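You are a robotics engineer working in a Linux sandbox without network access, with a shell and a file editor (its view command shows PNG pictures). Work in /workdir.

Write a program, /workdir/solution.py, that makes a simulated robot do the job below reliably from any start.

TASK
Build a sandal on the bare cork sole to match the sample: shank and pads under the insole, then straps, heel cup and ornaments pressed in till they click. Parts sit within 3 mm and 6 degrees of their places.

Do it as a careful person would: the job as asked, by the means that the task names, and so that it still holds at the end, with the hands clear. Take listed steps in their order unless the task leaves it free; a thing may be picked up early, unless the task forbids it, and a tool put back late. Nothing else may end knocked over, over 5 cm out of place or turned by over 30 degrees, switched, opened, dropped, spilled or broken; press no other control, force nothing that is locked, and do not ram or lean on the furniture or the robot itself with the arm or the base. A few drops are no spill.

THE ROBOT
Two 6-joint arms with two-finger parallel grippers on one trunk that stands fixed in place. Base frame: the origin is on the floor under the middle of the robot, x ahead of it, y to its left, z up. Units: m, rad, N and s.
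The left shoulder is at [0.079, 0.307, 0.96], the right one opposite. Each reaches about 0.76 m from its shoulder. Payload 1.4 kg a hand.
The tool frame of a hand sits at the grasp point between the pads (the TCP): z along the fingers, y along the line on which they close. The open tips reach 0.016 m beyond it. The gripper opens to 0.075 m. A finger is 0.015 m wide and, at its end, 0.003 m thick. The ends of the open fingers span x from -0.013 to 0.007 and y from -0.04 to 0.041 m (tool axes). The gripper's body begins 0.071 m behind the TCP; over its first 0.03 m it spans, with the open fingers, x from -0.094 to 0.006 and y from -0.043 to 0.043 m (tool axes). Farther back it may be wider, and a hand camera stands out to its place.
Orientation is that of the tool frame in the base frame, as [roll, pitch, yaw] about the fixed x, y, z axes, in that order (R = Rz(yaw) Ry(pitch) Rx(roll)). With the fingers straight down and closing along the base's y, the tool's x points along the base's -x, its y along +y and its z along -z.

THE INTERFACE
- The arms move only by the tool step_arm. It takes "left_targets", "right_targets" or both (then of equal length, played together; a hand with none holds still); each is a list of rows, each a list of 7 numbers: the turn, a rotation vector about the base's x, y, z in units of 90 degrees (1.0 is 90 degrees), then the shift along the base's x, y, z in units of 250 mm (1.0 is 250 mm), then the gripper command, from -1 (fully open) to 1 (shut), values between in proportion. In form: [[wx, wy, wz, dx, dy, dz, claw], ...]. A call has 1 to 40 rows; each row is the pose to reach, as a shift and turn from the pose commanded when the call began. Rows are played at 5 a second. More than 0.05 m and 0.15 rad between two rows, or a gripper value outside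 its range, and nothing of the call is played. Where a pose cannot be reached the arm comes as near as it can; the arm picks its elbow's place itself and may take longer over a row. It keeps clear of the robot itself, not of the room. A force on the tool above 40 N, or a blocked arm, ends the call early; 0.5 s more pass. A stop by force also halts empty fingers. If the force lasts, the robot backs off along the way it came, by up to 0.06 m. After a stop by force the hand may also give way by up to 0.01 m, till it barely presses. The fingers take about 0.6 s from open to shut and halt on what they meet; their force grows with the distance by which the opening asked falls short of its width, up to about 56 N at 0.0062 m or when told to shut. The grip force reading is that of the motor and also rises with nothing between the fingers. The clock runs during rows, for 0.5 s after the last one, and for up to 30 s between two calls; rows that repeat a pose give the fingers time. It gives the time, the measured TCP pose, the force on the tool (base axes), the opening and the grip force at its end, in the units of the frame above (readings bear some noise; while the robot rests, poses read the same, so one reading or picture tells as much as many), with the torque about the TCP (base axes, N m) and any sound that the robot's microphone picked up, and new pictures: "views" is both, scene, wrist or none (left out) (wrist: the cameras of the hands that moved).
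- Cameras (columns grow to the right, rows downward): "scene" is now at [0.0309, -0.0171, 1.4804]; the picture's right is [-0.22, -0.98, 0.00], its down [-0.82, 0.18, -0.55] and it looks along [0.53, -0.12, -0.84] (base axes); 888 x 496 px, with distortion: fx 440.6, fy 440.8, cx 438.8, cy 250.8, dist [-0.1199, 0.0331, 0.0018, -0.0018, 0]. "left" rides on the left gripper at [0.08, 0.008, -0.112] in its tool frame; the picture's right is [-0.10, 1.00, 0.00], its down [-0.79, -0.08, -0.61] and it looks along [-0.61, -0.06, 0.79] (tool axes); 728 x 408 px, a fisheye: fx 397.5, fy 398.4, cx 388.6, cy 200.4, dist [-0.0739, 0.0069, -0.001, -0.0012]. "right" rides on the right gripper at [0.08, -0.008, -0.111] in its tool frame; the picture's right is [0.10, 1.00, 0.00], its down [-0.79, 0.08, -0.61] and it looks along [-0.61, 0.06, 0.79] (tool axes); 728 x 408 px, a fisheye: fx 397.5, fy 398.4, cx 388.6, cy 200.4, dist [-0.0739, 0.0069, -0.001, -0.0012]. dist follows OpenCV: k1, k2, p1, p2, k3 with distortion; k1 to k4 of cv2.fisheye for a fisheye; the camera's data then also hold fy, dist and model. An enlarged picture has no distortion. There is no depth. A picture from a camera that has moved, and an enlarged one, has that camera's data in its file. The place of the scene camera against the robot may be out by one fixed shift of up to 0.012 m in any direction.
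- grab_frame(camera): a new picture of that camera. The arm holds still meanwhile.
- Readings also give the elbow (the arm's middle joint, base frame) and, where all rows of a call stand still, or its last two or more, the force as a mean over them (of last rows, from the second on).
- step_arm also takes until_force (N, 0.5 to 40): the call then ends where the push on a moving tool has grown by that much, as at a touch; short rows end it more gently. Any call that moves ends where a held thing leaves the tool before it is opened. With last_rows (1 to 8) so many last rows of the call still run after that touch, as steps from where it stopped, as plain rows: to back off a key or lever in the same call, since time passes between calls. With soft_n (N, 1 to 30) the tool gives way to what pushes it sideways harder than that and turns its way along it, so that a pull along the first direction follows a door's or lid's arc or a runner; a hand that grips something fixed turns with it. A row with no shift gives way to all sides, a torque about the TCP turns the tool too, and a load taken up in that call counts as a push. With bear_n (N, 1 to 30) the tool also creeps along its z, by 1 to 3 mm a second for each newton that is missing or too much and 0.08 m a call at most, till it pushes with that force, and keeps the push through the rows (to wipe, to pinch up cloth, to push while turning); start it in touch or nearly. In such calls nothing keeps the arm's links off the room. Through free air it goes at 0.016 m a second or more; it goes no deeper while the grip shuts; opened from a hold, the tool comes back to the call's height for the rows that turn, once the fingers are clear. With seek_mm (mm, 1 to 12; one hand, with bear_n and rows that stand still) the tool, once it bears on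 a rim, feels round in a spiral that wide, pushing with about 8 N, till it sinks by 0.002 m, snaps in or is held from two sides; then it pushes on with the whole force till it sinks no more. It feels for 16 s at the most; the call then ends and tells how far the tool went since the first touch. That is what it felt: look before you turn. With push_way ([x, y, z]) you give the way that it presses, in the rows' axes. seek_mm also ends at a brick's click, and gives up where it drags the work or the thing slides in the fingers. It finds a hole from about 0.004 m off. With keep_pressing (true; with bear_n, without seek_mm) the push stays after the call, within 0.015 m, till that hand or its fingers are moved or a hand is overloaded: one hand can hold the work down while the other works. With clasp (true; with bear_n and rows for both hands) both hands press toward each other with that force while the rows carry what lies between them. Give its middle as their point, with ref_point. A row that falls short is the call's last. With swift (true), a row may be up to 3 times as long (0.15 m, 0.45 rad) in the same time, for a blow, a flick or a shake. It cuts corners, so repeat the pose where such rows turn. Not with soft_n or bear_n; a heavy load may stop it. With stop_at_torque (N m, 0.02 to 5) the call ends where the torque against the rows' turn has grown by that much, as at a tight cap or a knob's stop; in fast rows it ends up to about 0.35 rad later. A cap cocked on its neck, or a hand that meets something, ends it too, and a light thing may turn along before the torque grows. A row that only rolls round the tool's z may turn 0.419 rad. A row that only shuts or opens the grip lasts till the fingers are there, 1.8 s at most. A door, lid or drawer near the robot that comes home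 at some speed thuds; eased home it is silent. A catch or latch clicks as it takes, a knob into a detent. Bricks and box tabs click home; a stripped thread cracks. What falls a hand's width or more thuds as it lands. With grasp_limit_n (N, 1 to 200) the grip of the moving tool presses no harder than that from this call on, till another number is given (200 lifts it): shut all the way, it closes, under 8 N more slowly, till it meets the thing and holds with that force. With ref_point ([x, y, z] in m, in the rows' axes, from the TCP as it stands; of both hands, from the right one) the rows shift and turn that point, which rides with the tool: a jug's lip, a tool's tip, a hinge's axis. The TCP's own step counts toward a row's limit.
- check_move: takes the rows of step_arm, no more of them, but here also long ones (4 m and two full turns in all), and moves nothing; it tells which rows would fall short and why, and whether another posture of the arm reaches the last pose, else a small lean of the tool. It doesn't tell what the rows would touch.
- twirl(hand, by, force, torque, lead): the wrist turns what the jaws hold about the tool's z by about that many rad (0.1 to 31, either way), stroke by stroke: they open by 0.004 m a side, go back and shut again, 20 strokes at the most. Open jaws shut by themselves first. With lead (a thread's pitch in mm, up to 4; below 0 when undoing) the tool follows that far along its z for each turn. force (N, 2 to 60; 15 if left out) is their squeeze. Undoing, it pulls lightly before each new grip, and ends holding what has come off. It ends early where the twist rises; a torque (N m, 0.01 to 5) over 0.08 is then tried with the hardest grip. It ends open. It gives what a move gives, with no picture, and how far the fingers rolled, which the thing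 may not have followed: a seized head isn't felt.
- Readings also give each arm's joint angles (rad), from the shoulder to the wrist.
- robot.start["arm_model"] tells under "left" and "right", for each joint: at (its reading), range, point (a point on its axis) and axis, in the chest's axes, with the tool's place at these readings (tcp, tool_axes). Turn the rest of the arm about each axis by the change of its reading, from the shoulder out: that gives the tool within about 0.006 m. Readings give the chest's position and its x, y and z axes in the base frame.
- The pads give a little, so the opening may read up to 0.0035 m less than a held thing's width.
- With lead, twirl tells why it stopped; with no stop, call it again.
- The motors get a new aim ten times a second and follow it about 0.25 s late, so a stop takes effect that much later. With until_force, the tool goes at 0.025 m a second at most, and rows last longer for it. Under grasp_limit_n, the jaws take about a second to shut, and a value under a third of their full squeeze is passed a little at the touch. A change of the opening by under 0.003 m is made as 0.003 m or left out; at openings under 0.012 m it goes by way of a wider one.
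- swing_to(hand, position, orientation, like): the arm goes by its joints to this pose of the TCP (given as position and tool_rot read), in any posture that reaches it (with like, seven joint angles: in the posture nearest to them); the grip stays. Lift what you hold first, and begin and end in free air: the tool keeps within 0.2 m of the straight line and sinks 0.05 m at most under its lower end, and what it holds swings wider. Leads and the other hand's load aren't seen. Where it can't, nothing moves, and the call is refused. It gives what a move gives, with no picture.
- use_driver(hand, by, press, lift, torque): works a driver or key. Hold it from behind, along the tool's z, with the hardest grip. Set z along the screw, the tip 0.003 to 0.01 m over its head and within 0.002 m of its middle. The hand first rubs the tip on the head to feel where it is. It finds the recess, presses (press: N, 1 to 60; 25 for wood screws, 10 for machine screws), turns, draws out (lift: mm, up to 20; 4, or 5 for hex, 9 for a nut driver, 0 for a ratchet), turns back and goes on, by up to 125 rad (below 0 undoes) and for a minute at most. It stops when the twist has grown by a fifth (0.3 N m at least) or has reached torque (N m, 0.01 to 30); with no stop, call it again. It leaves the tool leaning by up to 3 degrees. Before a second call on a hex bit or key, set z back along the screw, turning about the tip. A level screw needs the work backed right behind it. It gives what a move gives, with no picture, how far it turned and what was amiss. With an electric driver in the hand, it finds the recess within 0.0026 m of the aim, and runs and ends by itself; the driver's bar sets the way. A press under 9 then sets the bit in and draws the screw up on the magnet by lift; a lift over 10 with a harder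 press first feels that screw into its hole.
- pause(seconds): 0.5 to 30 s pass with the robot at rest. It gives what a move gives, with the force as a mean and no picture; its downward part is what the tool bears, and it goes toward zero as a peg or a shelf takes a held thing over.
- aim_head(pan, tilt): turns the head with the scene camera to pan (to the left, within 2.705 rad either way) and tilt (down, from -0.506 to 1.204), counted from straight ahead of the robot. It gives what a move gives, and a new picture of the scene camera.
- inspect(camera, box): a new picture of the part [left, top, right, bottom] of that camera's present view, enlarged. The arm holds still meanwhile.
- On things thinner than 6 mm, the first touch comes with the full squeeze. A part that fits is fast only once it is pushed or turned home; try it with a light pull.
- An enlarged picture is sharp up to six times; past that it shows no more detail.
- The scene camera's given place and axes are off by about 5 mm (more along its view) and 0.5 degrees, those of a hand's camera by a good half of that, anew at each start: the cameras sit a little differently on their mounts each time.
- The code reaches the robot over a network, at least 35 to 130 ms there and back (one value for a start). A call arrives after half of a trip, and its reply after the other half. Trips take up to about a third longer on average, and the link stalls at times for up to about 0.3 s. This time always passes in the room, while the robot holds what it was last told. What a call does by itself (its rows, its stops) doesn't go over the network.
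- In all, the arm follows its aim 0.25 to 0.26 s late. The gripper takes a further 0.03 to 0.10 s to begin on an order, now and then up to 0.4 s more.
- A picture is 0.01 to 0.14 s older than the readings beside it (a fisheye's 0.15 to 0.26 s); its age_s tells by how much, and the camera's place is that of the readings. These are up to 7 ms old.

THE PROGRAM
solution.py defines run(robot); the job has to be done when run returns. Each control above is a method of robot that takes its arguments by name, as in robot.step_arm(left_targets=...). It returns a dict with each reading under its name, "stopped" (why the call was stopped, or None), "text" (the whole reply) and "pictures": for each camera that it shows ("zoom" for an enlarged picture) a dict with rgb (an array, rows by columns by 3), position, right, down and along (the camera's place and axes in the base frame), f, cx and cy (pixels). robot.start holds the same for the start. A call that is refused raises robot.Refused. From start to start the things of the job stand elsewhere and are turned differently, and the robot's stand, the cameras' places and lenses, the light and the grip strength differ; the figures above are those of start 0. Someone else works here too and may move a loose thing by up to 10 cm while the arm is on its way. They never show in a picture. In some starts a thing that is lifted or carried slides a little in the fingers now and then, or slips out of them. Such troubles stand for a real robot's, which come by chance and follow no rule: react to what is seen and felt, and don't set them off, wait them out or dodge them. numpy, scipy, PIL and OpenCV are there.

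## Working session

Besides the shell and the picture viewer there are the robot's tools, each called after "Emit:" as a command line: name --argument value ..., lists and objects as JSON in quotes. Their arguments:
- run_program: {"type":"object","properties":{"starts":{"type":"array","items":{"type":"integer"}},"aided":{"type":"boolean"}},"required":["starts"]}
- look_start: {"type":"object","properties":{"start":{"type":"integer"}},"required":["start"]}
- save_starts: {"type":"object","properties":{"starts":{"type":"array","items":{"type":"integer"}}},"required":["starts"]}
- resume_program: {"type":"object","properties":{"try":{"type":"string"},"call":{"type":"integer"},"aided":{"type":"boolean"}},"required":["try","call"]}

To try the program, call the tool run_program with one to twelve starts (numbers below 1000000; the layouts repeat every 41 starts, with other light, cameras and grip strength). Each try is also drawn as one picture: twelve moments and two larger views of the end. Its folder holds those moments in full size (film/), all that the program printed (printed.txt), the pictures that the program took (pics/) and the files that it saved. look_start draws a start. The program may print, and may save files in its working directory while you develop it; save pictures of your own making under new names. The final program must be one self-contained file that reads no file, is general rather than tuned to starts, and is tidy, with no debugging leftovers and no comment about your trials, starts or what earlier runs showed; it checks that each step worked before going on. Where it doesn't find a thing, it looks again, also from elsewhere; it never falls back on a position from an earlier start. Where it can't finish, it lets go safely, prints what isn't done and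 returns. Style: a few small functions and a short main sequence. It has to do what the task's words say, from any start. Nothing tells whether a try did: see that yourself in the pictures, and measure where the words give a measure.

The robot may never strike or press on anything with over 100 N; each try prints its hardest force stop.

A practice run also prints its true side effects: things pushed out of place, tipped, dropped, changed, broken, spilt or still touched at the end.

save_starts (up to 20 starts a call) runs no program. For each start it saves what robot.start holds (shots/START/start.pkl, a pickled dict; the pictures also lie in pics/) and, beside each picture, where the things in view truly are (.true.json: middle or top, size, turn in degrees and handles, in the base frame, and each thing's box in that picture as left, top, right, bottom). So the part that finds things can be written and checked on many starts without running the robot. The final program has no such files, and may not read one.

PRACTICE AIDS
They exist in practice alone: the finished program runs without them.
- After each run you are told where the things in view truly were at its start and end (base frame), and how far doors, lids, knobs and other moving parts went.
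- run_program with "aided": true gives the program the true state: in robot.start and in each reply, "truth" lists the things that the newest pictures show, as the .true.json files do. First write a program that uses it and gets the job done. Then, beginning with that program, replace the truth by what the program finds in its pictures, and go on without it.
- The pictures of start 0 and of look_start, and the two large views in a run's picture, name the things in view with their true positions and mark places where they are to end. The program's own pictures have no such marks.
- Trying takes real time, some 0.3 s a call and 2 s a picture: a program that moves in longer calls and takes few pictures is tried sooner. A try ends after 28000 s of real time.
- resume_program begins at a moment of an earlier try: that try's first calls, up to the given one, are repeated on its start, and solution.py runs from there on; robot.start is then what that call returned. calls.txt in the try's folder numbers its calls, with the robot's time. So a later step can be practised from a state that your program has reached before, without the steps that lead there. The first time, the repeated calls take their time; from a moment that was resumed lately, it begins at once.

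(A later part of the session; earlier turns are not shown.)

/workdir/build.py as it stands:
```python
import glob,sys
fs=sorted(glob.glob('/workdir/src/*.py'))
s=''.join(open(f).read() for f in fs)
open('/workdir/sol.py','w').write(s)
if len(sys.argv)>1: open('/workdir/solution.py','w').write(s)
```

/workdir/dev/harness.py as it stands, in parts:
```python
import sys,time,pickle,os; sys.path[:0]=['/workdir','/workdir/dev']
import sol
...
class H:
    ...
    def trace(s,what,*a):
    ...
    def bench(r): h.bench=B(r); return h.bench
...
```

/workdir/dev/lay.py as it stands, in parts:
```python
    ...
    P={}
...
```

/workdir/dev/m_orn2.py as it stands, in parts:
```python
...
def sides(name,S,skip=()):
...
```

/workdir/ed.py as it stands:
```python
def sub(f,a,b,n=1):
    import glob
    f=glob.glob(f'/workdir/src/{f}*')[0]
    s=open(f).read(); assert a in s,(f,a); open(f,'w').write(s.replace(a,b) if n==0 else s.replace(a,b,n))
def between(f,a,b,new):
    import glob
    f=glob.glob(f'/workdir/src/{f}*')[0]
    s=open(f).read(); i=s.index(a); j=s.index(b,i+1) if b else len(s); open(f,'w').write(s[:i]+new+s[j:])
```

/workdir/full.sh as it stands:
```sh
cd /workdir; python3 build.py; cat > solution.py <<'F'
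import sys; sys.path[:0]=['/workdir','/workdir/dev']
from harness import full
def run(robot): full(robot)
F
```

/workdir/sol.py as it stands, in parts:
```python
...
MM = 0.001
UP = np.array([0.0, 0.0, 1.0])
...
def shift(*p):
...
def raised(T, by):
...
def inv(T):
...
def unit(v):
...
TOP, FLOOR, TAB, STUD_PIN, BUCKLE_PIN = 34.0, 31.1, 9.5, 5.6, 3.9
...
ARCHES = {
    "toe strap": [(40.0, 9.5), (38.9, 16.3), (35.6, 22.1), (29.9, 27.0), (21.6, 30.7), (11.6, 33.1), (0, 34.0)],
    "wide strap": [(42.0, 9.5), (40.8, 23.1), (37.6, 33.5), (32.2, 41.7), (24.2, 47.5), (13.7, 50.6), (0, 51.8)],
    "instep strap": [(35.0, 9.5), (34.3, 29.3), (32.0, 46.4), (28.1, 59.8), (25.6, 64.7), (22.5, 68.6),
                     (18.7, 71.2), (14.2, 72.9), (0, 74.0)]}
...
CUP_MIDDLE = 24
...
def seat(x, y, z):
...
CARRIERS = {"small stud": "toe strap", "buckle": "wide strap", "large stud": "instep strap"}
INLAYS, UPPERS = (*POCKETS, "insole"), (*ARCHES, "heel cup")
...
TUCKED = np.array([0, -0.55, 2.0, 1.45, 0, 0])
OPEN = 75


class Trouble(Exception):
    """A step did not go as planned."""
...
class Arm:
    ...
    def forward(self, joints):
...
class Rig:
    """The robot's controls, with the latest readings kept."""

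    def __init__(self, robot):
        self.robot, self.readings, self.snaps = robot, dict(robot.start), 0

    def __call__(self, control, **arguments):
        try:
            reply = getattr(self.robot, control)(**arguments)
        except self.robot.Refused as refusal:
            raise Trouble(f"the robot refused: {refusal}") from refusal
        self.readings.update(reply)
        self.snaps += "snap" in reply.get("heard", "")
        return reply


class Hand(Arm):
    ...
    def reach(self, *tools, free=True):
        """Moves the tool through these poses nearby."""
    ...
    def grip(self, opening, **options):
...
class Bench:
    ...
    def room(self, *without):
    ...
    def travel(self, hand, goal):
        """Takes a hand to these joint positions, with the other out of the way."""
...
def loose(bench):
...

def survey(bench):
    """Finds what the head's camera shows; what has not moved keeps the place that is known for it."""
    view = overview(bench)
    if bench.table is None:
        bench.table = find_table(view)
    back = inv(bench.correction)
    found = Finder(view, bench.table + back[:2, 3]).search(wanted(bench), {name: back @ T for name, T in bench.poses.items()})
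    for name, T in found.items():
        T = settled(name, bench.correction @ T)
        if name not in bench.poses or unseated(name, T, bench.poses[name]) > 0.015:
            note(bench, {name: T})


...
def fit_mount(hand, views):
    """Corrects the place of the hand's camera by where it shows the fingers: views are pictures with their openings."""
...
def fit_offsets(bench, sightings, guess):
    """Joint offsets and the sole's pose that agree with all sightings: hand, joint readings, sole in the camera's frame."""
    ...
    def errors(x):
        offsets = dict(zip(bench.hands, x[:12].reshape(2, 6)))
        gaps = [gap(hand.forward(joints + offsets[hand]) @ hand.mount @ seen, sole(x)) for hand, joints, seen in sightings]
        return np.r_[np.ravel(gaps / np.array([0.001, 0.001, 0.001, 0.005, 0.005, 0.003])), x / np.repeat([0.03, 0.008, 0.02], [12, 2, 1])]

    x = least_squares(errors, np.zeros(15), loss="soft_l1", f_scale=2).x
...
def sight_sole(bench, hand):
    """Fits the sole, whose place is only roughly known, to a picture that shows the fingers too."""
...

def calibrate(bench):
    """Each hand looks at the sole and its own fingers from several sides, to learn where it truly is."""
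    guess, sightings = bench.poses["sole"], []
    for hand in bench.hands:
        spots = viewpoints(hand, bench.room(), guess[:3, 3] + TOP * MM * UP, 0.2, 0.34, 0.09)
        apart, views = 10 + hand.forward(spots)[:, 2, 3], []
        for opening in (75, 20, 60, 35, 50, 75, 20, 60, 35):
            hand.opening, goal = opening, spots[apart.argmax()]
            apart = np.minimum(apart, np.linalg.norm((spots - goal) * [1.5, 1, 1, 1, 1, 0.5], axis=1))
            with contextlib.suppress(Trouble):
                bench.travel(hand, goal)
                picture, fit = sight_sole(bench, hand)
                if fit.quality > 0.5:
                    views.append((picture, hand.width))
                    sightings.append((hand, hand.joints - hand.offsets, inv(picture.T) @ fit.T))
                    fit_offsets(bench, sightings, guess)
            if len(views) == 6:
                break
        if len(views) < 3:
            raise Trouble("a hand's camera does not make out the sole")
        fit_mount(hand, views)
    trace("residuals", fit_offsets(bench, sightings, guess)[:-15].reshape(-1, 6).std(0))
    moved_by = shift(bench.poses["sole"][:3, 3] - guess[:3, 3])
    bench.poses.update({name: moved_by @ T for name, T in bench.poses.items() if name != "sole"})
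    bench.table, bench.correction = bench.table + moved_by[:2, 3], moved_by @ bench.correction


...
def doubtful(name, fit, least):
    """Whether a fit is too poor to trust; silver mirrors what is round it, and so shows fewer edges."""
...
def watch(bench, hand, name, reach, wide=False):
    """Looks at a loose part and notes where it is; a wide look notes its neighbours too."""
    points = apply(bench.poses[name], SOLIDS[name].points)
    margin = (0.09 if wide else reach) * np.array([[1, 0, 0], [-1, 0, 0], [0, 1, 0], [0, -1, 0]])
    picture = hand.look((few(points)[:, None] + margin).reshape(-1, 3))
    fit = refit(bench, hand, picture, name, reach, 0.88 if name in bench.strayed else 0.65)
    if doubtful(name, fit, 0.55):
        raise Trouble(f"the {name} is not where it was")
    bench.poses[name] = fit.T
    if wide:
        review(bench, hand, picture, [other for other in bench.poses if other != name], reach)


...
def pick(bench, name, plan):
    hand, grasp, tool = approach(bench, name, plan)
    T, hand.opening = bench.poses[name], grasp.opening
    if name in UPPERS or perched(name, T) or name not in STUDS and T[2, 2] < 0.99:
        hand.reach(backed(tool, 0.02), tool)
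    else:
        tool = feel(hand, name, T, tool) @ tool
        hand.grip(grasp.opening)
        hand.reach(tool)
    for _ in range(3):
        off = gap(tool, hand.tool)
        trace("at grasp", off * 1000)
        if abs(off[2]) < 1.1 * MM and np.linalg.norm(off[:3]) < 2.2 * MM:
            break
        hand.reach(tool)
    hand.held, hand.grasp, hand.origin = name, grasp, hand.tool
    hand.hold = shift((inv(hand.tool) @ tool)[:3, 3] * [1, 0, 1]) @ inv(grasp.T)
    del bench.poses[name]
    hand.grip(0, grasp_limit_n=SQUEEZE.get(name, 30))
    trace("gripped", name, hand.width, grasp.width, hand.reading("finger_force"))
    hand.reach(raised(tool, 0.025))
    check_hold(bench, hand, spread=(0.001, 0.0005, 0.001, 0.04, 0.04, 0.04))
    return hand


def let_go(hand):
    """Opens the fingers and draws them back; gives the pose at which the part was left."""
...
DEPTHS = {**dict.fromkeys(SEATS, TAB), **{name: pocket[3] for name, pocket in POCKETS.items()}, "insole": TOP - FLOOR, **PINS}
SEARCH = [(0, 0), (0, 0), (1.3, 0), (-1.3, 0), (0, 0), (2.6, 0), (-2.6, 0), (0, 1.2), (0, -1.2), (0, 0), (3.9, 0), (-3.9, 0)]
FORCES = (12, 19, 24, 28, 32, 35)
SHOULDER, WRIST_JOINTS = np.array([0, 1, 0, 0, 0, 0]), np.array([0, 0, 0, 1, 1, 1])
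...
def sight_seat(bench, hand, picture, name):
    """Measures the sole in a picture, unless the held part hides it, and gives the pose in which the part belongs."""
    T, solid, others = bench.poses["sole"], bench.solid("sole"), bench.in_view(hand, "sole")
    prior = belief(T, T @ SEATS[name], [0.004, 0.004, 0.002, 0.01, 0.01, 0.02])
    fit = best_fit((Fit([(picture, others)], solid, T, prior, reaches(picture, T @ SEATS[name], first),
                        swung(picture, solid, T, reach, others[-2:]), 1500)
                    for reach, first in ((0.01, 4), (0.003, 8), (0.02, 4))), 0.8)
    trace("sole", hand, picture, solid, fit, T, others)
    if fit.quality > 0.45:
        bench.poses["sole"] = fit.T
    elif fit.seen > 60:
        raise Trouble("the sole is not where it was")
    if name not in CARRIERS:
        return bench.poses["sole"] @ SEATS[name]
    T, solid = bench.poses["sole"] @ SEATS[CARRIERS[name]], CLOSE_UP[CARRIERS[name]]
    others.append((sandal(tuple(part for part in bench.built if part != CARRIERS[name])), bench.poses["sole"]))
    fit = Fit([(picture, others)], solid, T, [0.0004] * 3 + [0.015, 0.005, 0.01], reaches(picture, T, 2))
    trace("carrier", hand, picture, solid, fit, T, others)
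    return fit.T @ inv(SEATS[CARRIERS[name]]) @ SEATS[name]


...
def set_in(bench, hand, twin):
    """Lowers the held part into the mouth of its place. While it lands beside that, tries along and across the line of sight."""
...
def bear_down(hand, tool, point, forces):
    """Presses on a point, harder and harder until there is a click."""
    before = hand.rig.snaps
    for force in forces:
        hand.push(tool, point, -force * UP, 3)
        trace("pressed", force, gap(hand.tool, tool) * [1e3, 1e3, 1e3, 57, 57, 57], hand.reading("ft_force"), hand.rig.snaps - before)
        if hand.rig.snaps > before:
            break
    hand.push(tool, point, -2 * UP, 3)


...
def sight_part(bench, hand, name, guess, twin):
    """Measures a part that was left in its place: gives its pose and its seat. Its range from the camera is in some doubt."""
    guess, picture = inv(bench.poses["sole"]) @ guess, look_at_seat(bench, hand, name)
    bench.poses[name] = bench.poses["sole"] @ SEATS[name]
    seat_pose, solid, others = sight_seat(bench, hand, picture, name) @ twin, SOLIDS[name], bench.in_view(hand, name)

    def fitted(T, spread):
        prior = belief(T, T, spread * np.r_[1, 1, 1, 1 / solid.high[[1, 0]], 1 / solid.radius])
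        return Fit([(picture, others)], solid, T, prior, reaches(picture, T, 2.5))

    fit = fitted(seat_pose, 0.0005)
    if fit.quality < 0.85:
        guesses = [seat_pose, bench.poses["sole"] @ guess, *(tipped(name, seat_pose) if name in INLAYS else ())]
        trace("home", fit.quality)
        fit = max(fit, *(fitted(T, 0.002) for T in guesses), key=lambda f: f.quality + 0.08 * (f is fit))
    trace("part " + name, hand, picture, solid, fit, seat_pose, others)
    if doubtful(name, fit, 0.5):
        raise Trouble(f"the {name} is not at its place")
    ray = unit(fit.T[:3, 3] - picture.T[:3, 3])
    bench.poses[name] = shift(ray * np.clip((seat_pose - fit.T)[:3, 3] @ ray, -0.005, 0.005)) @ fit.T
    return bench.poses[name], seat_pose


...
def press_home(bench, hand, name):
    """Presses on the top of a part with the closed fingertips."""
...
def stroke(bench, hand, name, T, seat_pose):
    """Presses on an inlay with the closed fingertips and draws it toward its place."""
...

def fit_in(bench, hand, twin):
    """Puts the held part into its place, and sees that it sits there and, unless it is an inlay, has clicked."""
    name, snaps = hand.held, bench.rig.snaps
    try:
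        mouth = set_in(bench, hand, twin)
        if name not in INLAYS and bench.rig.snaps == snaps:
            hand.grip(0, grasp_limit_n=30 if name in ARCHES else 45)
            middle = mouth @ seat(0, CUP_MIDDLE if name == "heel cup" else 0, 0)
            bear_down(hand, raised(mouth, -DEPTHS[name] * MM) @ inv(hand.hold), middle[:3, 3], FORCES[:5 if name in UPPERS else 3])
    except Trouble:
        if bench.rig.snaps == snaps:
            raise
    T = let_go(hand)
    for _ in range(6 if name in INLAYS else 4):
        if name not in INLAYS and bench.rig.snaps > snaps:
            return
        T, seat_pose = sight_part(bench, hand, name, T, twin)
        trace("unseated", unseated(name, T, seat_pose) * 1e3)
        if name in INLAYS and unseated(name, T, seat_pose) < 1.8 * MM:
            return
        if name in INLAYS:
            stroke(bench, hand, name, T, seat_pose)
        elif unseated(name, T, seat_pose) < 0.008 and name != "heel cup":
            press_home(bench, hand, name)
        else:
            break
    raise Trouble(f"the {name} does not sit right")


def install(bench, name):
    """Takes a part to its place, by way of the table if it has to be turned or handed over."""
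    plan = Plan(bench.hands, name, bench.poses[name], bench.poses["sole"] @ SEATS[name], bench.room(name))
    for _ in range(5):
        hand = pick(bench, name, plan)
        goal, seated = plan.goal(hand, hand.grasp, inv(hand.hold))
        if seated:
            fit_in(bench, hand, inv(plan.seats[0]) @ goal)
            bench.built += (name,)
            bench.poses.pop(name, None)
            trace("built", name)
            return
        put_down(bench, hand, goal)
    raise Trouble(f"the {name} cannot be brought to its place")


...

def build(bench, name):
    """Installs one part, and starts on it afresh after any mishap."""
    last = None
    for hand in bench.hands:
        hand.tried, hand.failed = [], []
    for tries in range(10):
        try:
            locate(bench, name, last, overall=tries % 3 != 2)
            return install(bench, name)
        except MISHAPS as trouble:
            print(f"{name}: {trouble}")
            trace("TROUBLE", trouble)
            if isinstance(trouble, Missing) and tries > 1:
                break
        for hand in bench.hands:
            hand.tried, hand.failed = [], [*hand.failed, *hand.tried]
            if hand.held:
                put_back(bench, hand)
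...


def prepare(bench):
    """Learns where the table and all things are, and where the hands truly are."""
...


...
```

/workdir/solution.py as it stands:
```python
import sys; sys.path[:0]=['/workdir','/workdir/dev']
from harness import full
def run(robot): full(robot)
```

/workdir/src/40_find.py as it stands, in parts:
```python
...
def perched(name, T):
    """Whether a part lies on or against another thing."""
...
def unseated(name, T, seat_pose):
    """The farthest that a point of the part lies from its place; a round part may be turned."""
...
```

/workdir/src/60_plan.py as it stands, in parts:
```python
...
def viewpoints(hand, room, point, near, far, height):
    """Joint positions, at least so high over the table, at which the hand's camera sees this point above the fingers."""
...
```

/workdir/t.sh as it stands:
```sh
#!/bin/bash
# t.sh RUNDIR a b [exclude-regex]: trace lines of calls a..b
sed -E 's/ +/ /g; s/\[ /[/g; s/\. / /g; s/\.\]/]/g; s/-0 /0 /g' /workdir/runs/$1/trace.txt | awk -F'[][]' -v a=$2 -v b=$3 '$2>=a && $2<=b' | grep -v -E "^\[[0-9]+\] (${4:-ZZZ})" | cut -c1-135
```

```bash
cd /workdir && cat > /tmp/e1.py <<'E'
import sys; sys.path.insert(0,'/workdir')
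from ed import *
sub('50','self.robot, self.readings, self.snaps = robot, dict(robot.start), 0','self.robot, self.readings, self.clicks = robot, dict(robot.start), []')
sub('50','''        self.snaps += "snap" in reply.get("heard", "")
        return reply
''','''        self.clicks += [CLICKS[sound] for sound in reply.get("heard", "").split(", ") if sound in CLICKS]
        return reply

    def clicked(self, since):
        """Whether the last that was heard, after so many clicks, was a part snapping home."""
        return self.clicks[since:][-1:] == [1]
''')
sub('50','OPEN = 75\n','OPEN = 75\nCLICKS = {"snap": 1, "pop": -1}\n')
sub('50','"""The robot\'s controls, with the latest readings kept."""','"""The robot\'s controls. Keeps the latest readings, and the sounds of parts that snap in or pop out."""')
sub('70','def survey(bench):','def survey(bench, least=0.015):')
sub('70','what has not moved keeps the place','what has not moved by so much keeps the place')
sub('70','bench.poses[name]) > 0.015:','bench.poses[name]) > least:')
sub('70','''        return np.r_[np.ravel(gaps / np.array([0.001, 0.001, 0.001, 0.005, 0.005, 0.003])), x / np.repeat([0.03, 0.008, 0.02], [12, 2, 1])]
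''','''        spreads = [0.001, 0.001, 0.001, 0.005, 0.005, 0.003] * len(gaps) + [0.03] * 12 + [0.008, 0.008, 0.02]
        return np.r_[np.ravel(gaps), x] / spreads
''')
between('70','def calibrate(bench):','    moved_by = shift(','''def study(bench, hand, guess, sightings):
    """A hand looks at the sole and its own fingers from several sides. Gives the pictures with their openings."""
    fit_offsets(bench, sightings, guess)
    spots = viewpoints(hand, bench.room(), guess[:3, 3] + TOP * MM * UP, 0.2, 0.34, 0.09)
    apart, views = 10 + hand.forward(spots)[:, 2, 3], []
    for opening in (75, 20, 60, 35, 50, 75, 20, 60, 35):
        hand.opening, goal = opening, spots[apart.argmax()]
        apart = np.minimum(apart, np.linalg.norm((spots - goal) * [1.5, 1, 1, 1, 1, 0.5], axis=1))
        with contextlib.suppress(Trouble):
            bench.travel(hand, goal)
            picture, fit = sight_sole(bench, hand)
            if fit.quality > 0.5:
                views.append((picture, hand.width))
                sightings.append((hand, hand.joints - hand.offsets, inv(picture.T) @ fit.T))
                fit_offsets(bench, sightings, guess)
        if len(views) == 6:
            break
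    return views


def calibrate(bench):
    """Learns where the hands truly are, and does so afresh if the sole was moved meanwhile."""
    for _ in range(3):
        guess, sightings = bench.poses["sole"], []
        views = {hand: study(bench, hand, guess, sightings) for hand in bench.hands}
        bench.poses["sole"] = guess
        survey(bench, 0.005)
        if bench.poses["sole"] is guess:
            break
    for hand in bench.hands:
        if len(views[hand]) < 3:
            raise Trouble("a hand's camera does not make out the sole")
        fit_mount(hand, views[hand])
    trace("residuals", fit_offsets(bench, sightings, guess)[:-15].reshape(-1, 6).std(0))
''')
sub('70','if doubtful(name, fit, 0.55):','if doubtful(name, fit, 0.45 if name in bench.strayed else 0.55):')
sub('85','''        raise Trouble("the sole is not where it was")''','''        bench.strayed.add("sole")
        raise Trouble("the sole is not where it was")''')
sub('85','before = hand.rig.snaps','before = len(hand.rig.clicks)')
sub('85','hand.rig.snaps - before)','sum(hand.rig.clicks[before:]))')
sub('85','if hand.rig.snaps > before:','if hand.rig.clicked(before):')
sub('85','if fit.quality < 0.85:\n        guesses','if fit.quality < (0.95 if name == "shank" else 0.85):\n        guesses')
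sub('85','''    ray = unit(fit.T[:3, 3] - picture.T[:3, 3])
    bench.poses[name] = shift(ray * np.clip((seat_pose - fit.T)[:3, 3] @ ray, -0.005, 0.005)) @ fit.T''','''    ray, doubt = unit(fit.T[:3, 3] - picture.T[:3, 3]), RANGE_DOUBTS.get(name, 0.005)
    bench.poses[name] = shift(ray * np.clip((seat_pose - fit.T)[:3, 3] @ ray, -doubt, doubt)) @ fit.T''')
sub('85','FORCES = (12','RANGE_DOUBTS = {"insole": 0.0007, "shank": 0.002}\nFORCES = (12')
between('85','def fit_in(','def install(','''def fit_in(bench, hand, twin):
    """Puts the held part into its place, and sees that it sits there and, unless it is an inlay, has clicked."""
    name, before = hand.held, len(bench.rig.clicks)
    try:
        mouth = set_in(bench, hand, twin)
        if name in UPPERS and not bench.rig.clicked(before):
            hand.grip(0, grasp_limit_n=30 if name in ARCHES else 45)
            middle = mouth @ seat(0, CUP_MIDDLE if name == "heel cup" else 0, 0)
            bear_down(hand, raised(mouth, -DEPTHS[name] * MM) @ inv(hand.hold), middle[:3, 3], FORCES[:5])
    except Trouble:
        if not bench.rig.clicked(before):
            raise
    T = let_go(hand)
    for tries in range(7 if name in INLAYS else 5):
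        if name not in INLAYS and bench.rig.clicked(before):
            return
        T, seat_pose = sight_part(bench, hand, name, T, twin)
        trace("unseated", unseated(name, T, seat_pose) * 1e3)
        if name in INLAYS and unseated(name, T, seat_pose) < (1.8 + 0.1 * tries) * MM:
            return
        if name in INLAYS:
            stroke(bench, hand, name, T, seat_pose)
        elif unseated(name, T, seat_pose) < 0.008 and name != "heel cup" and tries < 4:
            press_home(bench, hand, name)
        else:
            break
    raise Trouble(f"the {name} does not sit right")


''')
sub('90','''            return install(bench, name)''','''            if "sole" in bench.strayed:
                survey(bench)
                bench.strayed.remove("sole")
            return install(bench, name)''')
sub('90','def prepare(bench):','''def secure(bench):
    """Presses the ornaments, and their straps with them, once more if a part was heard to come loose."""
    for name, hand in itertools.product(CARRIERS, bench.hands):
        if sum(bench.rig.clicks) < len(UPPERS) + len(CARRIERS):
            with contextlib.suppress(Trouble):
                press_home(bench, hand, name)
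    if sum(bench.rig.clicks) < len(UPPERS) + len(CARRIERS):
        print("A part came loose again and could not be pressed home.")


def prepare(bench):''')
sub('90','''            build(bench, name)
    except''','''            build(bench, name)
        secure(bench)
    except''')
E
python3 /tmp/e1.py && grep -n snaps src/*.py dev/harness.py; python3 build.py && python3 -c "import sol"; ./t.sh 058_start12 55 100 "stand|sample|sign|evenness|carrier" | head -40; python3 dev/tr.py 058_start12 shank 58 72 | cut -c1-170
```

```text
[55] shank l q 1.00 n 421 [1.2 -7.2 -3.6 -0.2 -0.8 -1.8]
[55] forefoot pad l q 0.94 n 333 [2.9 -0.7 -0.6 0 -0.2 -1.9]
[57] shank l q 1.00 n 386 [-0.6 -0.5 0.7 0.5 -0.4 0.1]
[60] felt shank [1 -1.8 -2.2] [-1.5, 1.5, 1.8]
[63] at grasp [-0.3 1.3 -11.4 -0.3 4.5 -0.5]
[64] at grasp [-1 1.4 -10.3 -3 6.1 -0.9]
[65] at grasp [-2.4 0.3 -10.1 -3.8 11.7 -1.3]
[67] gripped shank 0.1 14.829197781805819 0.0
[69] hold shank l q 0.02 n 528 [0.1 0 -0.1 0.6 0.8 -1.4]
[69] TROUBLE the shank is not held as it should be
[75] forefoot pad l q 0.84 n 499 [0.3 0.4 -0.4 0.1 -0.3 0.1]
[75] scan [56.7 13.7 74 ] {'shank': array([585., 121., 751])}
[78] shank l q 0.97 n 492 [-0.4 2.4 2.7 4.5 -3.2 2.5]
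[80] shank l q 0.87 n 473 [-0.2 1.8 1.1 0.5 0.6 0.5]
[81] at grasp [-1.4 2.5 0.9 5.8 5.7 2.6]
[82] at grasp [3 -2.7 1.9 -12.6 -10 -1.3]
[83] at grasp [-2.3 2.2 -3.5 4.5 7.8 2.3]
[85] gripped shank 13.0 13.999999999985999 30.0
[87] hold shank l q 0.87 n 538 [1.1 0.9 -1.1 4.5 0.7 1 ]
[90] hold shank l q 0.97 n 538 [-0.3 0.3 0.3 0.2 -0.1 0 ]
[90] sole l q 0.93 n 885 [-0.8 -2 1.8 -0.6 -0.1 -0.2]
[90] aim [0.3 -4.7 -7.3 -1.3 -0.3 -0.8] miss 7.3 tilt 0.6 TRUE [-2.1 6.3 9.9] yaw 1.0 tilt 1
[92] hold shank l q 0.95 n 538 [-0.2 0.2 0.1 0.4 -0.2 -0.1]
[92] sole l q 0.95 n 900 [0.3 0 0 0 -0.1 0.1]
[92] aim [-2.2 1 -9.5 -0.3 0.5 0 ] miss 1.4 tilt 0.8 TRUE [0.9 0.3 11.9] yaw 0.0 tilt 0
[94] hold shank l q 0.97 n 537 [0.2 -0.1 -0.1 0 -0.2 0.1]
[94] sole l q 0.93 n 889 [1.6 2 -0.1 0 0.1 0.2]
[94] aim [-1.7 3.9 -5 0.6 0.9 0.2] miss 2.8 tilt 0.6 TRUE [-0.1 -2.7 6.9] yaw 0.0 tilt 1
[96] hold shank l q 0.99 n 536 [-0.1 0.2 0.2 0.1 0 0 ]
[96] sole l q 0.93 n 904 [-0.2 -0.4 0.1 -0.1 0 0 ]
[96] aim [-0.6 -0.4 -3.5 -0.5 0.7 -0.1] miss 1.4 tilt 0.7 TRUE [-1.1 1.3 5.9] yaw 0.0 tilt 0
[98] hold shank l q 0.98 n 538 [0.2 -0.3 -0.2 0 -0.1 0.1]
[98] sole l q 0.94 n 896 [-0.1 0 -0.1 0.1 0 0 ]
[98] aim [-0.5 1.9 -4.2 0 0.7 0 ] miss 1.0 tilt 0.7 TRUE [-2.1 -0.7 5.9] yaw 0.0 tilt 1
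[100] hold shank l q 0.97 n 536 [-0.2 0.2 0.2 0.1 0 0 ]
[100] sole l q 0.93 n 894 [0.5 0.3 -0.1 0 0 0.1]
[100] aim [-0.8 -0.1 -3.7 -0.5 0.8 0 ] miss 1.0 tilt 0.7 TRUE [-1.1 1.3 5.9] yaw 0.0 tilt 0
58 l ([0.574, 0.149, 0.755], 155.0, 0) | [0.5506, 0.1301, 0.7986] [2.939, 0.012, 1.23] 0.0 39.5 [-0.6, 1.4, 0.2]  
59 l ([0.574, 0.149, 0.755], 155.0, 0) | [0.5551, 0.125, 0.7768] [2.95, 0.002, 1.225] 0.0 38.8 [-0.9, 1.3, -0.7]  
60 l ([0.573, 0.148, 0.761], 155.0, 25) | [0.5584, 0.1237, 0.7718] [2.934, -0.005, 1.232] 0.0 39.1 [-1.5, 1.5, 1.8]  
61 l ([0.573, 0.148, 0.757], 152.0, 9) | [0.5564, 0.1242, 0.774] [2.944, -0.004, 1.231] 0.0 39.1 [-0.9, 0.5, -0.1]  
62 l ([0.572, 0.143, 0.758], 134.0, 20) | [0.5565, 0.1239, 0.7742] [2.944, -0.005, 1.231] 0.0251 0.0 [1.4, -0.1, -0.3]  
63 l ([0.574, 0.142, 0.758], 133.0, 21) | [0.5578, 0.1235, 0.773] [2.936, -0.005, 1.231] 0.0251 0.6 [-1.7, 0.1, 2.0]  
64 l ([0.575, 0.141, 0.758], 132.0, 20) | [0.5585, 0.1234, 0.7719] [2.936, -0.007, 1.232] 0.0251 0.3 [-5.8, 1.8, 3.8]  
65 l ([0.576, 0.14, 0.758], 131.0, 20) | [0.5599, 0.1245, 0.7717] [2.93, -0.011, 1.232] 0.0251 0.0 [-3.9, 2.2, 6.1]  
66 l ([0.577, 0.14, 0.757], 129.0, 19) | [0.5606, 0.1243, 0.7715] [2.925, -0.009, 1.232] 0.0251 0.0 [0.1, -0.7, 6.0]  
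67 l ([0.589, 0.132, 0.757], 122.0, 18) | [0.5612, 0.1234, 0.769] [2.92, -0.005, 1.232] 0.0001 0.0 [0.1, -0.3, 2.5]  
68 l ([0.587, 0.129, 0.754], 121.0, 18) | [0.5543, 0.1244, 0.7743] [2.955, 0.007, 1.224] 0.0001 0.1 [2.4, -1.1, 0.1]  
70 l ([0.587, 0.129, 0.754], 121.0, 18) | [0.5542, 0.1245, 0.7743] [2.955, 0.007, 1.224] 0.0001 0.1 [1.6, -0.6, -0.7]  
71 l ([0.587, 0.129, 0.754], 121.0, 18) | [0.5525, 0.1244, 0.7713] [2.957, 0.005, 1.222] 0.0001 0.1 [1.2, -1.1, 0.1]  
72 l ([0.587, 0.129, 0.754], 121.0, 18) | [0.5525, 0.1244, 0.7713] [2.957, 0.005, 1.222] 0.0251 0.0 [0.1, 0.9, 0.5]  
```

```bash
cd /workdir/runs/058_start12 && python3 ../../mont.py ../../v/m.png 3 0.55 f0055_shank.jpg f0057_shank.jpg f0080_shank.jpg; cd /workdir/dev; cat tp.py | head -40; timeout 300 python3 tp.py 12 | head -4 | cut -c1-220
```

```text
from lay import *
class A(Arm):
    failed=()
    def __init__(s,side): super().__init__(side); s.joints=TUCKED.copy()
ARMS=[A('left'),A('right')]
ORDER=['shank','heel pad','forefoot pad','insole','toe strap','wide strap','instep strap','heel cup','small stud','buckle','large stud']
def full(s):
    P=layout(s); m=np.array([middle_of(n,T) for n,T in P.items()]); far=max(m[:,0].max()+.055,.6); y=(m[:,1].min()+m[:,1].max())/2
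    far=max(far,P['sole'][0,3]+.2)
    for k in('block','rest','stand'):
        if k in P: P[k]=shift(0,0,-.002)@P[k]
    return np.array([[far-.42,y-.6],[far,y+.6]]),P
def desc(a,g,T): 
    z=(T@g.T)[:3,2]; return f"{a.side[0]}{np.degrees(np.arccos(-z[2])):.0f}"
if __name__=='__main__':
  for s in map(int,sys.argv[1:]):
    tab,P=full(s); built=(); out=[]; t=time.time()
    for n in ORDER:
        if n in P:
            things=lambda:[(sandal(built) if k=='sole' else SOLIDS[k],T) for k,T in P.items() if k!=n]
            room=Room(tab,things()); seat=P['sole']@SEATS[n]
            plan=Plan(ARMS,n,P[n],seat,room); txt=''; T=P[n]
            try:
              for k in range(5):
                a,g,tool=plan.choose(T,room,0); grip=g.T; Tt=tool@inv(g.T)
                goal,done=plan.goal(a,g,grip)
                txt+=(' ' if k==0 else ',')+desc(a,g,Tt)+'>'+desc(a,g,goal)[1:]; T=settled(n,goal)
                if done: break
              else: txt+=' LOOP'
            except Trouble as e: txt+=' FAIL '+str(e)[:8]
            out.append(n[:4]+txt); del P[n]
        built+=(n,)
    print(s,round(time.time()-t),'s',' | '.join(out),flush=True)
12 24 s shan l10>12,r0>0 | heel l30>30,r10>10 | fore l0>0 | inso l20>20 | toe  l53>39,l0>0 | wide r53>39,r10>10 | inst r47>43,r10>10 | heel r15>15,r45>45,r0>0 | larg r10>10
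```

View /workdir/v/m.png

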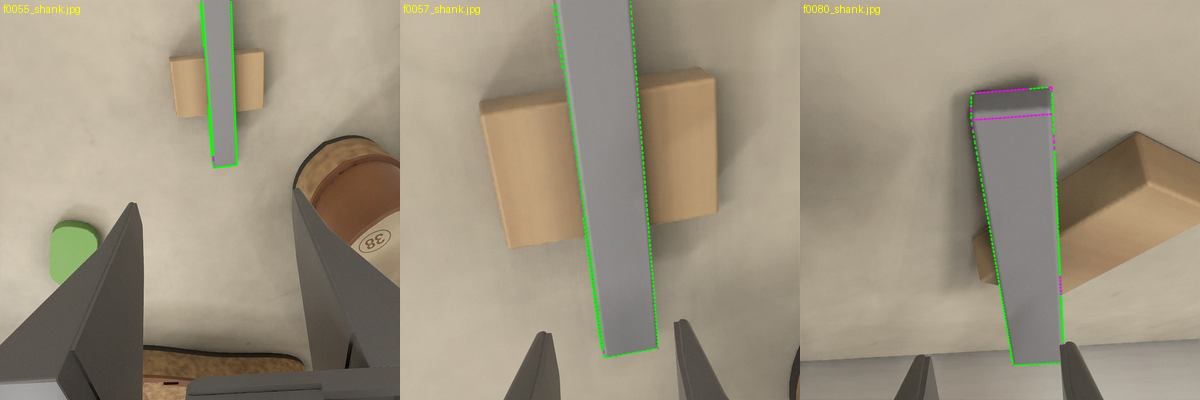

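```bash
cd /workdir && cat > /tmp/e2.py <<'E'
import sys; sys.path.insert(0,'/workdir')
from ed import *
sub('80','''    if name in UPPERS or perched(name, T) or name not in STUDS and T[2, 2] < 0.99:
''','''    tilted = perched(name, T) or name not in STUDS and T[2, 2] < 0.99
    if tilted or name in UPPERS or name == "shank" and not grasp.final:
''')
sub('80','''            break
        hand.reach(tool)
''','''            break
        if off[2] < -8 * MM:
            hand.reach(raised(hand.tool, 0.02))
            raise Trouble("something is in the way of the fingers")
        hand.reach(tool)
''')
E
python3 /tmp/e2.py && ./full.sh
```

```text
(no output)
```

Emit:
run_program --starts '[13,15,17,18,19,20,21,22]' --aided true

```text
start 13: the program ran to its end; ended at 1313 s after 663 calls; force stops 0; side effects: none; picture: runs/059_start13/film.png
truly, at the start (base frame, m): cork sole middle [0.45, 0.01, 0.757], turned -180.0 degrees; shoe shank middle [0.412, 0.35, 0.755], turned 168.0 degrees; heel pad middle [0.517, 0.468, 0.744], turned 97.0 degrees; forefoot pad middle [0.382, 0.458, 0.744], turned 74.0 degrees; leather insole middle [0.292, 0.415, 0.756], turned -177.0 degrees; heel cup middle [0.449, -0.325, 0.763], turned -26.0 degrees; toe strap middle [0.244, -0.272, 0.749], turned -128.0 degrees; wide strap middle [0.308, -0.05, 0.757], turned -153.0 degrees; instep strap middle [0.346, -0.315, 0.753], turned -78.0 degrees; small dome stud middle [0.237, -0.201, 0.747], turned -56.0 degrees; sandal buckle middle [0.545, -0.224, 0.762], turned 176.0 degrees; large dome stud middle [0.307, -0.169, 0.747], turned -120.0 degrees; ornament stand middle [0.508, -0.222, 0.749], turned -94.0 degrees; finished sandal middle [0.576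, 0.125, 0.795], turned -179.0 degrees; shank block middle [0.412, 0.35, 0.746], turned -102.0 degrees; sample sign middle [0.59, -0.105, 0.765], turned -90.0 degrees
truly, at the end (base frame, m): cork sole middle [0.449, 0.011, 0.757], turned -179.0 degrees; shoe shank middle [0.451, 0.027, 0.768], turned 1.0 degrees; heel pad middle [0.448, 0.101, 0.766], turned 34.0 degrees; forefoot pad middle [0.449, -0.043, 0.766], turned 1.0 degrees; leather insole middle [0.449, 0.01, 0.773], turned -180.0 degrees; heel cup middle [0.449, 0.11, 0.793], turned -180.0 degrees; toe strap middle [0.447, -0.063, 0.782], turned 1.0 degrees; wide strap middle [0.451, -0.019, 0.791], turned 1.0 degrees; instep strap middle [0.451, 0.033, 0.802], turned 1.0 degrees; small dome stud middle [0.447, -0.063, 0.802], turned -144.0 degrees; sandal buckle middle [0.382, -0.364, 0.744], turned -163.0 degrees; large dome stud middle [0.307, -0.169, 0.747], turned -120.0 degrees; insole rest middle [0.292, 0.417, 0.747], turned -87.0 degrees; vacuum flask middle [0.35, -0.67, 1.086], turned 0.0 degrees; flask cup middle [0.35, -0.67, 1.192], turned 0.0 degrees; shank block middle [0.412, 0.35, 0.746], turned -102.0 degrees
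heel pad: the heel pad is not where it was
insole: it slipped out of the fingers
heel cup: it slipped out of the fingers
buckle: the buckle is not held as it should be
buckle: the buckle is not where it was
buckle: the buckle is nowhere to be seen
Stopped: the buckle could not be fitted. Not fitted: buckle, large stud.

start 15: the program ran to its end; ended at 1190 s after 591 calls; force stops 0; side effects: none; picture: runs/059_start15/film.png
truly, at the start (base frame, m): cork sole middle [0.385, 0.047, 0.757], turned 179.0 degrees; shoe shank middle [0.396, 0.308, 0.755], turned 178.0 degrees; heel pad middle [0.269, 0.178, 0.744], turned -95.0 degrees; forefoot pad middle [0.471, 0.331, 0.744], turned 139.0 degrees; leather insole middle [0.254, 0.401, 0.756], turned -169.0 degrees; heel cup middle [0.316, -0.193, 0.763], turned -11.0 degrees; toe strap middle [0.229, -0.386, 0.749], turned -170.0 degrees; wide strap middle [0.417, -0.133, 0.757], turned -178.0 degrees; instep strap middle [0.256, -0.074, 0.753], turned -44.0 degrees; small dome stud middle [0.232, -0.281, 0.747], turned -173.0 degrees; sandal buckle middle [0.477, -0.292, 0.762], turned 176.0 degrees; large dome stud middle [0.437, -0.359, 0.747], turned 164.0 degrees; ornament stand middle [0.44, -0.289, 0.749], turned -94.0 degrees; sample sign middle [0.54, -0.155, 0.765], turned -90.0 degrees; finished sandal middle [0.521, 0.049, 0.795], turned -176.0 degrees; shank block middle [0.396, 0.308, 0.746], turned -92.0 degrees
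truly, at the end (base frame, m): cork sole middle [0.378, 0.1, 0.757], turned 178.0 degrees; shoe shank middle [0.381, 0.117, 0.768], turned -2.0 degrees; heel pad middle [0.381, 0.19, 0.766], turned 3.0 degrees; forefoot pad middle [0.376, 0.047, 0.766], turned 179.0 degrees; leather insole middle [0.378, 0.1, 0.773], turned 178.0 degrees; heel cup middle [0.381, 0.2, 0.793], turned 178.0 degrees; toe strap middle [0.374, 0.027, 0.782], turned -2.0 degrees; wide strap middle [0.379, 0.07, 0.791], turned 178.0 degrees; instep strap middle [0.38, 0.122, 0.802], turned 179.0 degrees; small dome stud middle [0.374, 0.027, 0.802], turned -84.0 degrees; sandal buckle middle [0.379, 0.07, 0.818], turned 178.0 degrees; large dome stud middle [0.38, 0.122, 0.842], turned 56.0 degrees; insole rest middle [0.254, 0.403, 0.747], turned -79.0 degrees; vacuum flask middle [0.3, -0.72, 1.086], turned 0.0 degrees; shank block middle [0.396, 0.308, 0.746], turned -92.0 degrees
instep strap: the instep strap is not where it was
small stud: there is no clear way

start 17: the program ran to its end; ended at 1318 s after 658 calls; force stops 0; side effects: none; picture: runs/059_start17/film.png
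truly, at the start (base frame, m): cork sole middle [0.381, 0.194, 0.757], turned -176.0 degrees; shoe shank middle [0.369, 0.43, 0.755], turned -160.0 degrees; heel pad middle [0.179, 0.298, 0.744], turned -18.0 degrees; forefoot pad middle [0.543, 0.408, 0.744], turned 93.0 degrees; leather insole middle [0.263, 0.375, 0.756], turned 177.0 degrees; heel cup middle [0.519, -0.341, 0.763], turned 36.0 degrees; toe strap middle [0.287, -0.09, 0.749], turned 8.0 degrees; wide strap middle [0.309, -0.298, 0.757], turned 60.0 degrees; instep strap middle [0.201, -0.214, 0.753], turned 106.0 degrees; small dome stud middle [0.362, -0.114, 0.747], turned -101.0 degrees; sandal buckle middle [0.542, -0.224, 0.762], turned 180.0 degrees; large dome stud middle [0.373, 0.017, 0.747], turned -110.0 degrees; insole rest middle [0.263, 0.376, 0.747], turned -93.0 degrees; shank block middle [0.369, 0.43, 0.746], turned -70.0 degrees; finished sandal middle [0.526, 0.093, 0.795], turned 179.0 degrees; sample sign middle [0.54, -0.105, 0.765], turned -90.0 degrees
truly, at the end (base frame, m): cork sole middle [0.381, 0.194, 0.757], turned -176.0 degrees; shoe shank middle [0.382, 0.211, 0.768], turned 4.0 degrees; heel pad middle [0.376, 0.284, 0.766], turned -140.0 degrees; leather insole middle [0.382, 0.193, 0.773], turned -176.0 degrees; heel cup middle [0.376, 0.293, 0.793], turned -176.0 degrees; toe strap middle [0.384, 0.12, 0.782], turned -176.0 degrees; wide strap middle [0.385, 0.164, 0.791], turned 4.0 degrees; instep strap middle [0.382, 0.216, 0.802], turned -176.0 degrees; small dome stud middle [0.384, 0.12, 0.802], turned -34.0 degrees; sandal buckle middle [0.385, 0.164, 0.818], turned -173.0 degrees; large dome stud middle [0.382, 0.216, 0.842], turned -62.0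 degrees; vacuum flask middle [0.3, -0.67, 1.086], turned 0.0 degrees; insole rest middle [0.263, 0.376, 0.747], turned -93.0 degrees; shank block middle [0.365, 0.425, 0.746], turned -60.0 degrees
shank: the shank is not where it was
instep strap: the instep strap is not where it was

start 18: the program ran to its end; ended at 1064 s after 558 calls; force stops 0; side effects: none; picture: runs/059_start18/film.png
truly, at the start (base frame, m): cork sole middle [0.372, 0.012, 0.757], turned 179.0 degrees; shoe shank middle [0.328, 0.264, 0.755], turned -163.0 degrees; heel pad middle [0.452, 0.263, 0.744], turned -66.0 degrees; forefoot pad middle [0.469, 0.341, 0.744], turned 95.0 degrees; leather insole middle [0.235, 0.177, 0.756], turned 179.0 degrees; heel cup middle [0.386, -0.223, 0.763], turned 81.0 degrees; toe strap middle [0.264, -0.084, 0.749], turned 147.0 degrees; wide strap middle [0.289, -0.206, 0.757], turned -53.0 degrees; instep strap middle [0.238, -0.377, 0.753], turned -105.0 degrees; small dome stud middle [0.427, -0.171, 0.747], turned 174.0 degrees; sandal buckle middle [0.51, -0.32, 0.762], turned 172.0 degrees; large dome stud middle [0.425, -0.369, 0.747], turned -108.0 degrees; insole rest middle [0.236, 0.178, 0.747], turned -91.0 degrees; shank block middle [0.328, 0.264, 0.746], turned -73.0 degrees; sample sign middle [0.54, -0.205, 0.765], turned -90.0 degrees; finished sandal middle [0.508, 0.066, 0.795], turned -175.0 degrees
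truly, at the end (base frame, m): cork sole middle [0.371, 0.012, 0.757], turned 179.0 degrees; shoe shank middle [0.373, 0.029, 0.768], turned 179.0 degrees; heel pad middle [0.373, 0.102, 0.766], turned -143.0 degrees; forefoot pad middle [0.37, -0.042, 0.766], turned 0.0 degrees; leather insole middle [0.371, 0.012, 0.773], turned 180.0 degrees; heel cup middle [0.373, 0.112, 0.793], turned 179.0 degrees; toe strap middle [0.368, -0.062, 0.782], turned -1.0 degrees; wide strap middle [0.373, -0.018, 0.791], turned -1.0 degrees; instep strap middle [0.374, 0.034, 0.802], turned 179.0 degrees; small dome stud middle [0.368, -0.062, 0.802], turned 119.0 degrees; sandal buckle middle [0.373, -0.018, 0.818], turned 179.0 degrees; large dome stud middle [0.374, 0.034, 0.842], turned -166.0 degrees; shank block middle [0.328, 0.264, 0.746], turned -73.0 degrees; insole rest middle [0.236, 0.178, 0.747], turned -91.0 degrees; vacuum flask middle [0.3, -0.77, 1.086], turned 0.0 degrees

start 19: the program ran to its end; ended at 1284 s after 668 calls; force stops 0; side effects: none; picture: runs/059_start19/film.png
truly, at the start (base frame, m): cork sole middle [0.398, 0.105, 0.757], turned 0.0 degrees; shoe shank middle [0.414, 0.352, 0.755], turned -153.0 degrees; heel pad middle [0.253, 0.241, 0.744], turned -35.0 degrees; forefoot pad middle [0.59, 0.414, 0.744], turned -117.0 degrees; leather insole middle [0.312, 0.418, 0.756], turned 176.0 degrees; heel cup middle [0.453, -0.118, 0.763], turned -99.0 degrees; toe strap middle [0.271, 0.127, 0.749], turned -67.0 degrees; wide strap middle [0.322, -0.106, 0.757], turned 60.0 degrees; instep strap middle [0.493, -0.361, 0.753], turned -140.0 degrees; small dome stud middle [0.279, 0.043, 0.747], turned 62.0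 degrees; sandal buckle middle [0.462, -0.221, 0.762], turned 169.0 degrees; large dome stud middle [0.486, -0.015, 0.747], turned 125.0 degrees; shank block middle [0.414, 0.352, 0.746], turned -63.0 degrees; insole rest middle [0.312, 0.42, 0.747], turned -94.0 degrees; finished sandal middle [0.523, 0.194, 0.795], turned -175.0 degrees; ornament stand middle [0.425, -0.213, 0.749], turned -101.0 degrees
truly, at the end (base frame, m): cork sole middle [0.398, 0.105, 0.757], turned 0.0 degrees; shoe shank middle [0.396, 0.089, 0.768], turned -180.0 degrees; heel pad middle [0.398, 0.015, 0.766], turned -125.0 degrees; leather insole middle [0.397, 0.105, 0.773], turned 0.0 degrees; heel cup middle [0.398, 0.006, 0.793], turned 0.0 degrees; toe strap middle [0.4, 0.179, 0.782], turned 0.0 degrees; wide strap middle [0.396, 0.135, 0.791], turned -180.0 degrees; instep strap middle [0.396, 0.083, 0.802], turned -180.0 degrees; small dome stud middle [0.4, 0.179, 0.802], turned 168.0 degrees; sandal buckle middle [0.396, 0.135, 0.818], turned -180.0 degrees; large dome stud middle [0.396, 0.083, 0.842], turned 116.0 degrees; insole rest middle [0.312, 0.42, 0.747], turned -94.0 degrees; vacuum flask middle [0.35, -0.67, 1.086], turned 0.0 degrees; flask cup middle [0.35, -0.67, 1.192], turned 0.0 degrees; shank block middle [0.414, 0.352, 0.746], turned -63.0 degrees
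shank: it slipped out of the fingers

start 20: the program ran to its end; ended at 961 s after 477 calls; force stops 0; side effects: none; picture: runs/059_start20/film.png
truly, at the start (base frame, m): cork sole middle [0.543, 0.009, 0.757], turned 174.0 degrees; shoe shank middle [0.556, 0.259, 0.755], turned -155.0 degrees; heel pad middle [0.616, 0.507, 0.744], turned -57.0 degrees; forefoot pad middle [0.394, 0.148, 0.744], turned 153.0 degrees; leather insole middle [0.387, 0.324, 0.756], turned -175.0 degrees; heel cup middle [0.457, -0.38, 0.763], turned -123.0 degrees; toe strap middle [0.397, -0.003, 0.749], turned 127.0 degrees; wide strap middle [0.407, -0.265, 0.757], turned -19.0 degrees; instep strap middle [0.62, -0.321, 0.753], turned -157.0 degrees; small dome stud middle [0.383, -0.166, 0.747], turned -109.0 degrees; sandal buckle middle [0.589, -0.201, 0.762], turned 179.0 degrees; large dome stud middle [0.44, 0.047, 0.747], turned 172.0 degrees; insole rest middle [0.387, 0.325, 0.747], turned -85.0 degrees; shank block middle [0.556, 0.259, 0.746], turned -65.0 degrees; finished sandal middle [0.675, 0.058, 0.795], turned 179.0 degrees; ornament stand middle [0.552, -0.2, 0.749], turned -91.0 degrees
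truly, at the end (base frame, m): cork sole middle [0.542, 0.01, 0.757], turned 174.0 degrees; shoe shank middle [0.545, 0.026, 0.768], turned 174.0 degrees; heel pad middle [0.552, 0.099, 0.766], turned -128.0 degrees; forefoot pad middle [0.536, -0.044, 0.766], turned 174.0 degrees; leather insole middle [0.439, 0.264, 0.751], turned 161.0 degrees; heel cup middle [0.457, -0.38, 0.763], turned -123.0 degrees; toe strap middle [0.397, -0.003, 0.749], turned 127.0 degrees; wide strap middle [0.407, -0.265, 0.757], turned -19.0 degrees; instep strap middle [0.62, -0.321, 0.753], turned -157.0 degrees; small dome stud middle [0.383, -0.166, 0.747], turned -109.0 degrees; sandal buckle middle [0.589, -0.201, 0.762], turned 179.0 degrees; large dome stud middle [0.44, 0.047, 0.747], turned 172.0 degrees; insole rest middle [0.386, 0.322, 0.747], turned -85.0 degrees; vacuum flask middle [0.45, -0.72, 1.086], turned 0.0 degrees
shank: the sole is not where it was
shank: something is in the way of the fingers
insole: it slipped out of the fingers
insole: the arm is held up
insole: the insole is not where it was
insole: no hand can get at the insole
insole: the insole is not where it was
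insole: the insole is not held as it should be
insole: no hand can get at the insole
insole: no hand can get at the insole
insole: no hand can get at the insole
insole: no hand can get at the insole
Stopped: the insole could not be fitted. Not fitted: insole, toe strap, wide strap, instep strap, heel cup, small stud, buckle, large stud.

start 21: the program ran to its end; ended at 1100 s after 546 calls; force stops 0; side effects: none; picture: runs/059_start21/film.png
truly, at the start (base frame, m): cork sole middle [0.383, 0.057, 0.757], turned 180.0 degrees; shoe shank middle [0.366, 0.269, 0.755], turned 180.0 degrees; heel pad middle [0.418, 0.409, 0.744], turned 145.0 degrees; forefoot pad middle [0.475, 0.297, 0.744], turned -35.0 degrees; leather insole middle [0.254, 0.245, 0.756], turned -170.0 degrees; heel cup middle [0.501, -0.41, 0.763], turned 151.0 degrees; toe strap middle [0.347, -0.122, 0.749], turned 22.0 degrees; wide strap middle [0.271, -0.252, 0.757], turned 69.0 degrees; instep strap middle [0.25, -0.003, 0.753], turned 71.0 degrees; small dome stud middle [0.426, -0.401, 0.747], turned 177.0 degrees; sandal buckle middle [0.472, -0.325, 0.762], turned 180.0 degrees; large dome stud middle [0.447, -0.277, 0.747], turned 180.0 degrees; insole rest middle [0.254, 0.246, 0.747], turned -80.0 degrees; shank block middle [0.366, 0.269, 0.746], turned -90.0 degrees; finished sandal middle [0.509, 0.021, 0.795], turned -178.0 degrees; ornament stand middle [0.435, -0.325, 0.749], turned -90.0 degrees
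truly, at the end (base frame, m): cork sole middle [0.383, 0.057, 0.757], turned 180.0 degrees; shoe shank middle [0.384, 0.074, 0.768], turned 180.0 degrees; heel pad middle [0.384, 0.147, 0.766], turned 102.0 degrees; forefoot pad middle [0.382, 0.004, 0.766], turned 0.0 degrees; leather insole middle [0.383, 0.057, 0.773], turned 180.0 degrees; heel cup middle [0.384, 0.157, 0.793], turned 180.0 degrees; toe strap middle [0.38, -0.017, 0.782], turned 0.0 degrees; wide strap middle [0.384, 0.027, 0.791], turned 180.0 degrees; instep strap middle [0.385, 0.079, 0.802], turned 180.0 degrees; small dome stud middle [0.38, -0.017, 0.802], turned 173.0 degrees; sandal buckle middle [0.384, 0.027, 0.818], turned -180.0 degrees; large dome stud middle [0.385, 0.079, 0.842], turned -112.0 degrees; insole rest middle [0.254, 0.246, 0.747], turned -80.0 degrees; ornament stand middle [0.435, -0.325, 0.749], turned -90.0 degrees; shank block middle [0.366, 0.269, 0.746], turned -90.0 degrees
heel cup: the heel cup is not where it was
heel cup: the arm was stopped
heel cup: the arm is held up
small stud: the small stud is not where it was

start 22: the program ran to its end; ended at 1032 s after 542 calls; force stops 0; side effects: none; picture: runs/059_start22/film.png
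truly, at the start (base frame, m): cork sole middle [0.476, -0.041, 0.757], turned -179.0 degrees; shoe shank middle [0.475, 0.174, 0.755], turned 179.0 degrees; heel pad middle [0.624, 0.209, 0.744], turned -51.0 degrees; forefoot pad middle [0.533, 0.343, 0.744], turned 133.0 degrees; leather insole middle [0.365, 0.264, 0.756], turned -175.0 degrees; heel cup middle [0.38, -0.149, 0.763], turned 86.0 degrees; toe strap middle [0.522, -0.46, 0.749], turned -1.0 degrees; wide strap middle [0.338, 0.011, 0.757], turned -147.0 degrees; instep strap middle [0.375, -0.334, 0.753], turned -124.0 degrees; small dome stud middle [0.32, -0.134, 0.747], turned -16.0 degrees; sandal buckle middle [0.572, -0.375, 0.762], turned 180.0 degrees; large dome stud middle [0.516, -0.323, 0.747], turned -89.0 degrees; insole rest middle [0.366, 0.266, 0.747], turned -85.0 degrees; shank block middle [0.475, 0.174, 0.746], turned -91.0 degrees; ornament stand middle [0.535, -0.375, 0.749], turned -90.0 degrees; sample sign middle [0.64, -0.255, 0.765], turned -90.0 degrees
truly, at the end (base frame, m): cork sole middle [0.475, -0.042, 0.757], turned -180.0 degrees; shoe shank middle [0.476, -0.025, 0.768], turned -180.0 degrees; heel pad middle [0.475, 0.048, 0.766], turned -75.0 degrees; forefoot pad middle [0.475, -0.095, 0.766], turned -179.0 degrees; leather insole middle [0.475, -0.041, 0.773], turned -179.0 degrees; heel cup middle [0.475, 0.058, 0.793], turned -180.0 degrees; toe strap middle [0.474, -0.115, 0.782], turned 0.0 degrees; wide strap middle [0.477, -0.071, 0.791], turned 0.0 degrees; instep strap middle [0.477, -0.019, 0.802], turned -180.0 degrees; small dome stud middle [0.474, -0.115, 0.802], turned -87.0 degrees; sandal buckle middle [0.477, -0.071, 0.818], turned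 -180.0 degrees; large dome stud middle [0.477, -0.019, 0.842], turned -28.0 degrees; insole rest middle [0.366, 0.266, 0.747], turned -85.0 degrees
```

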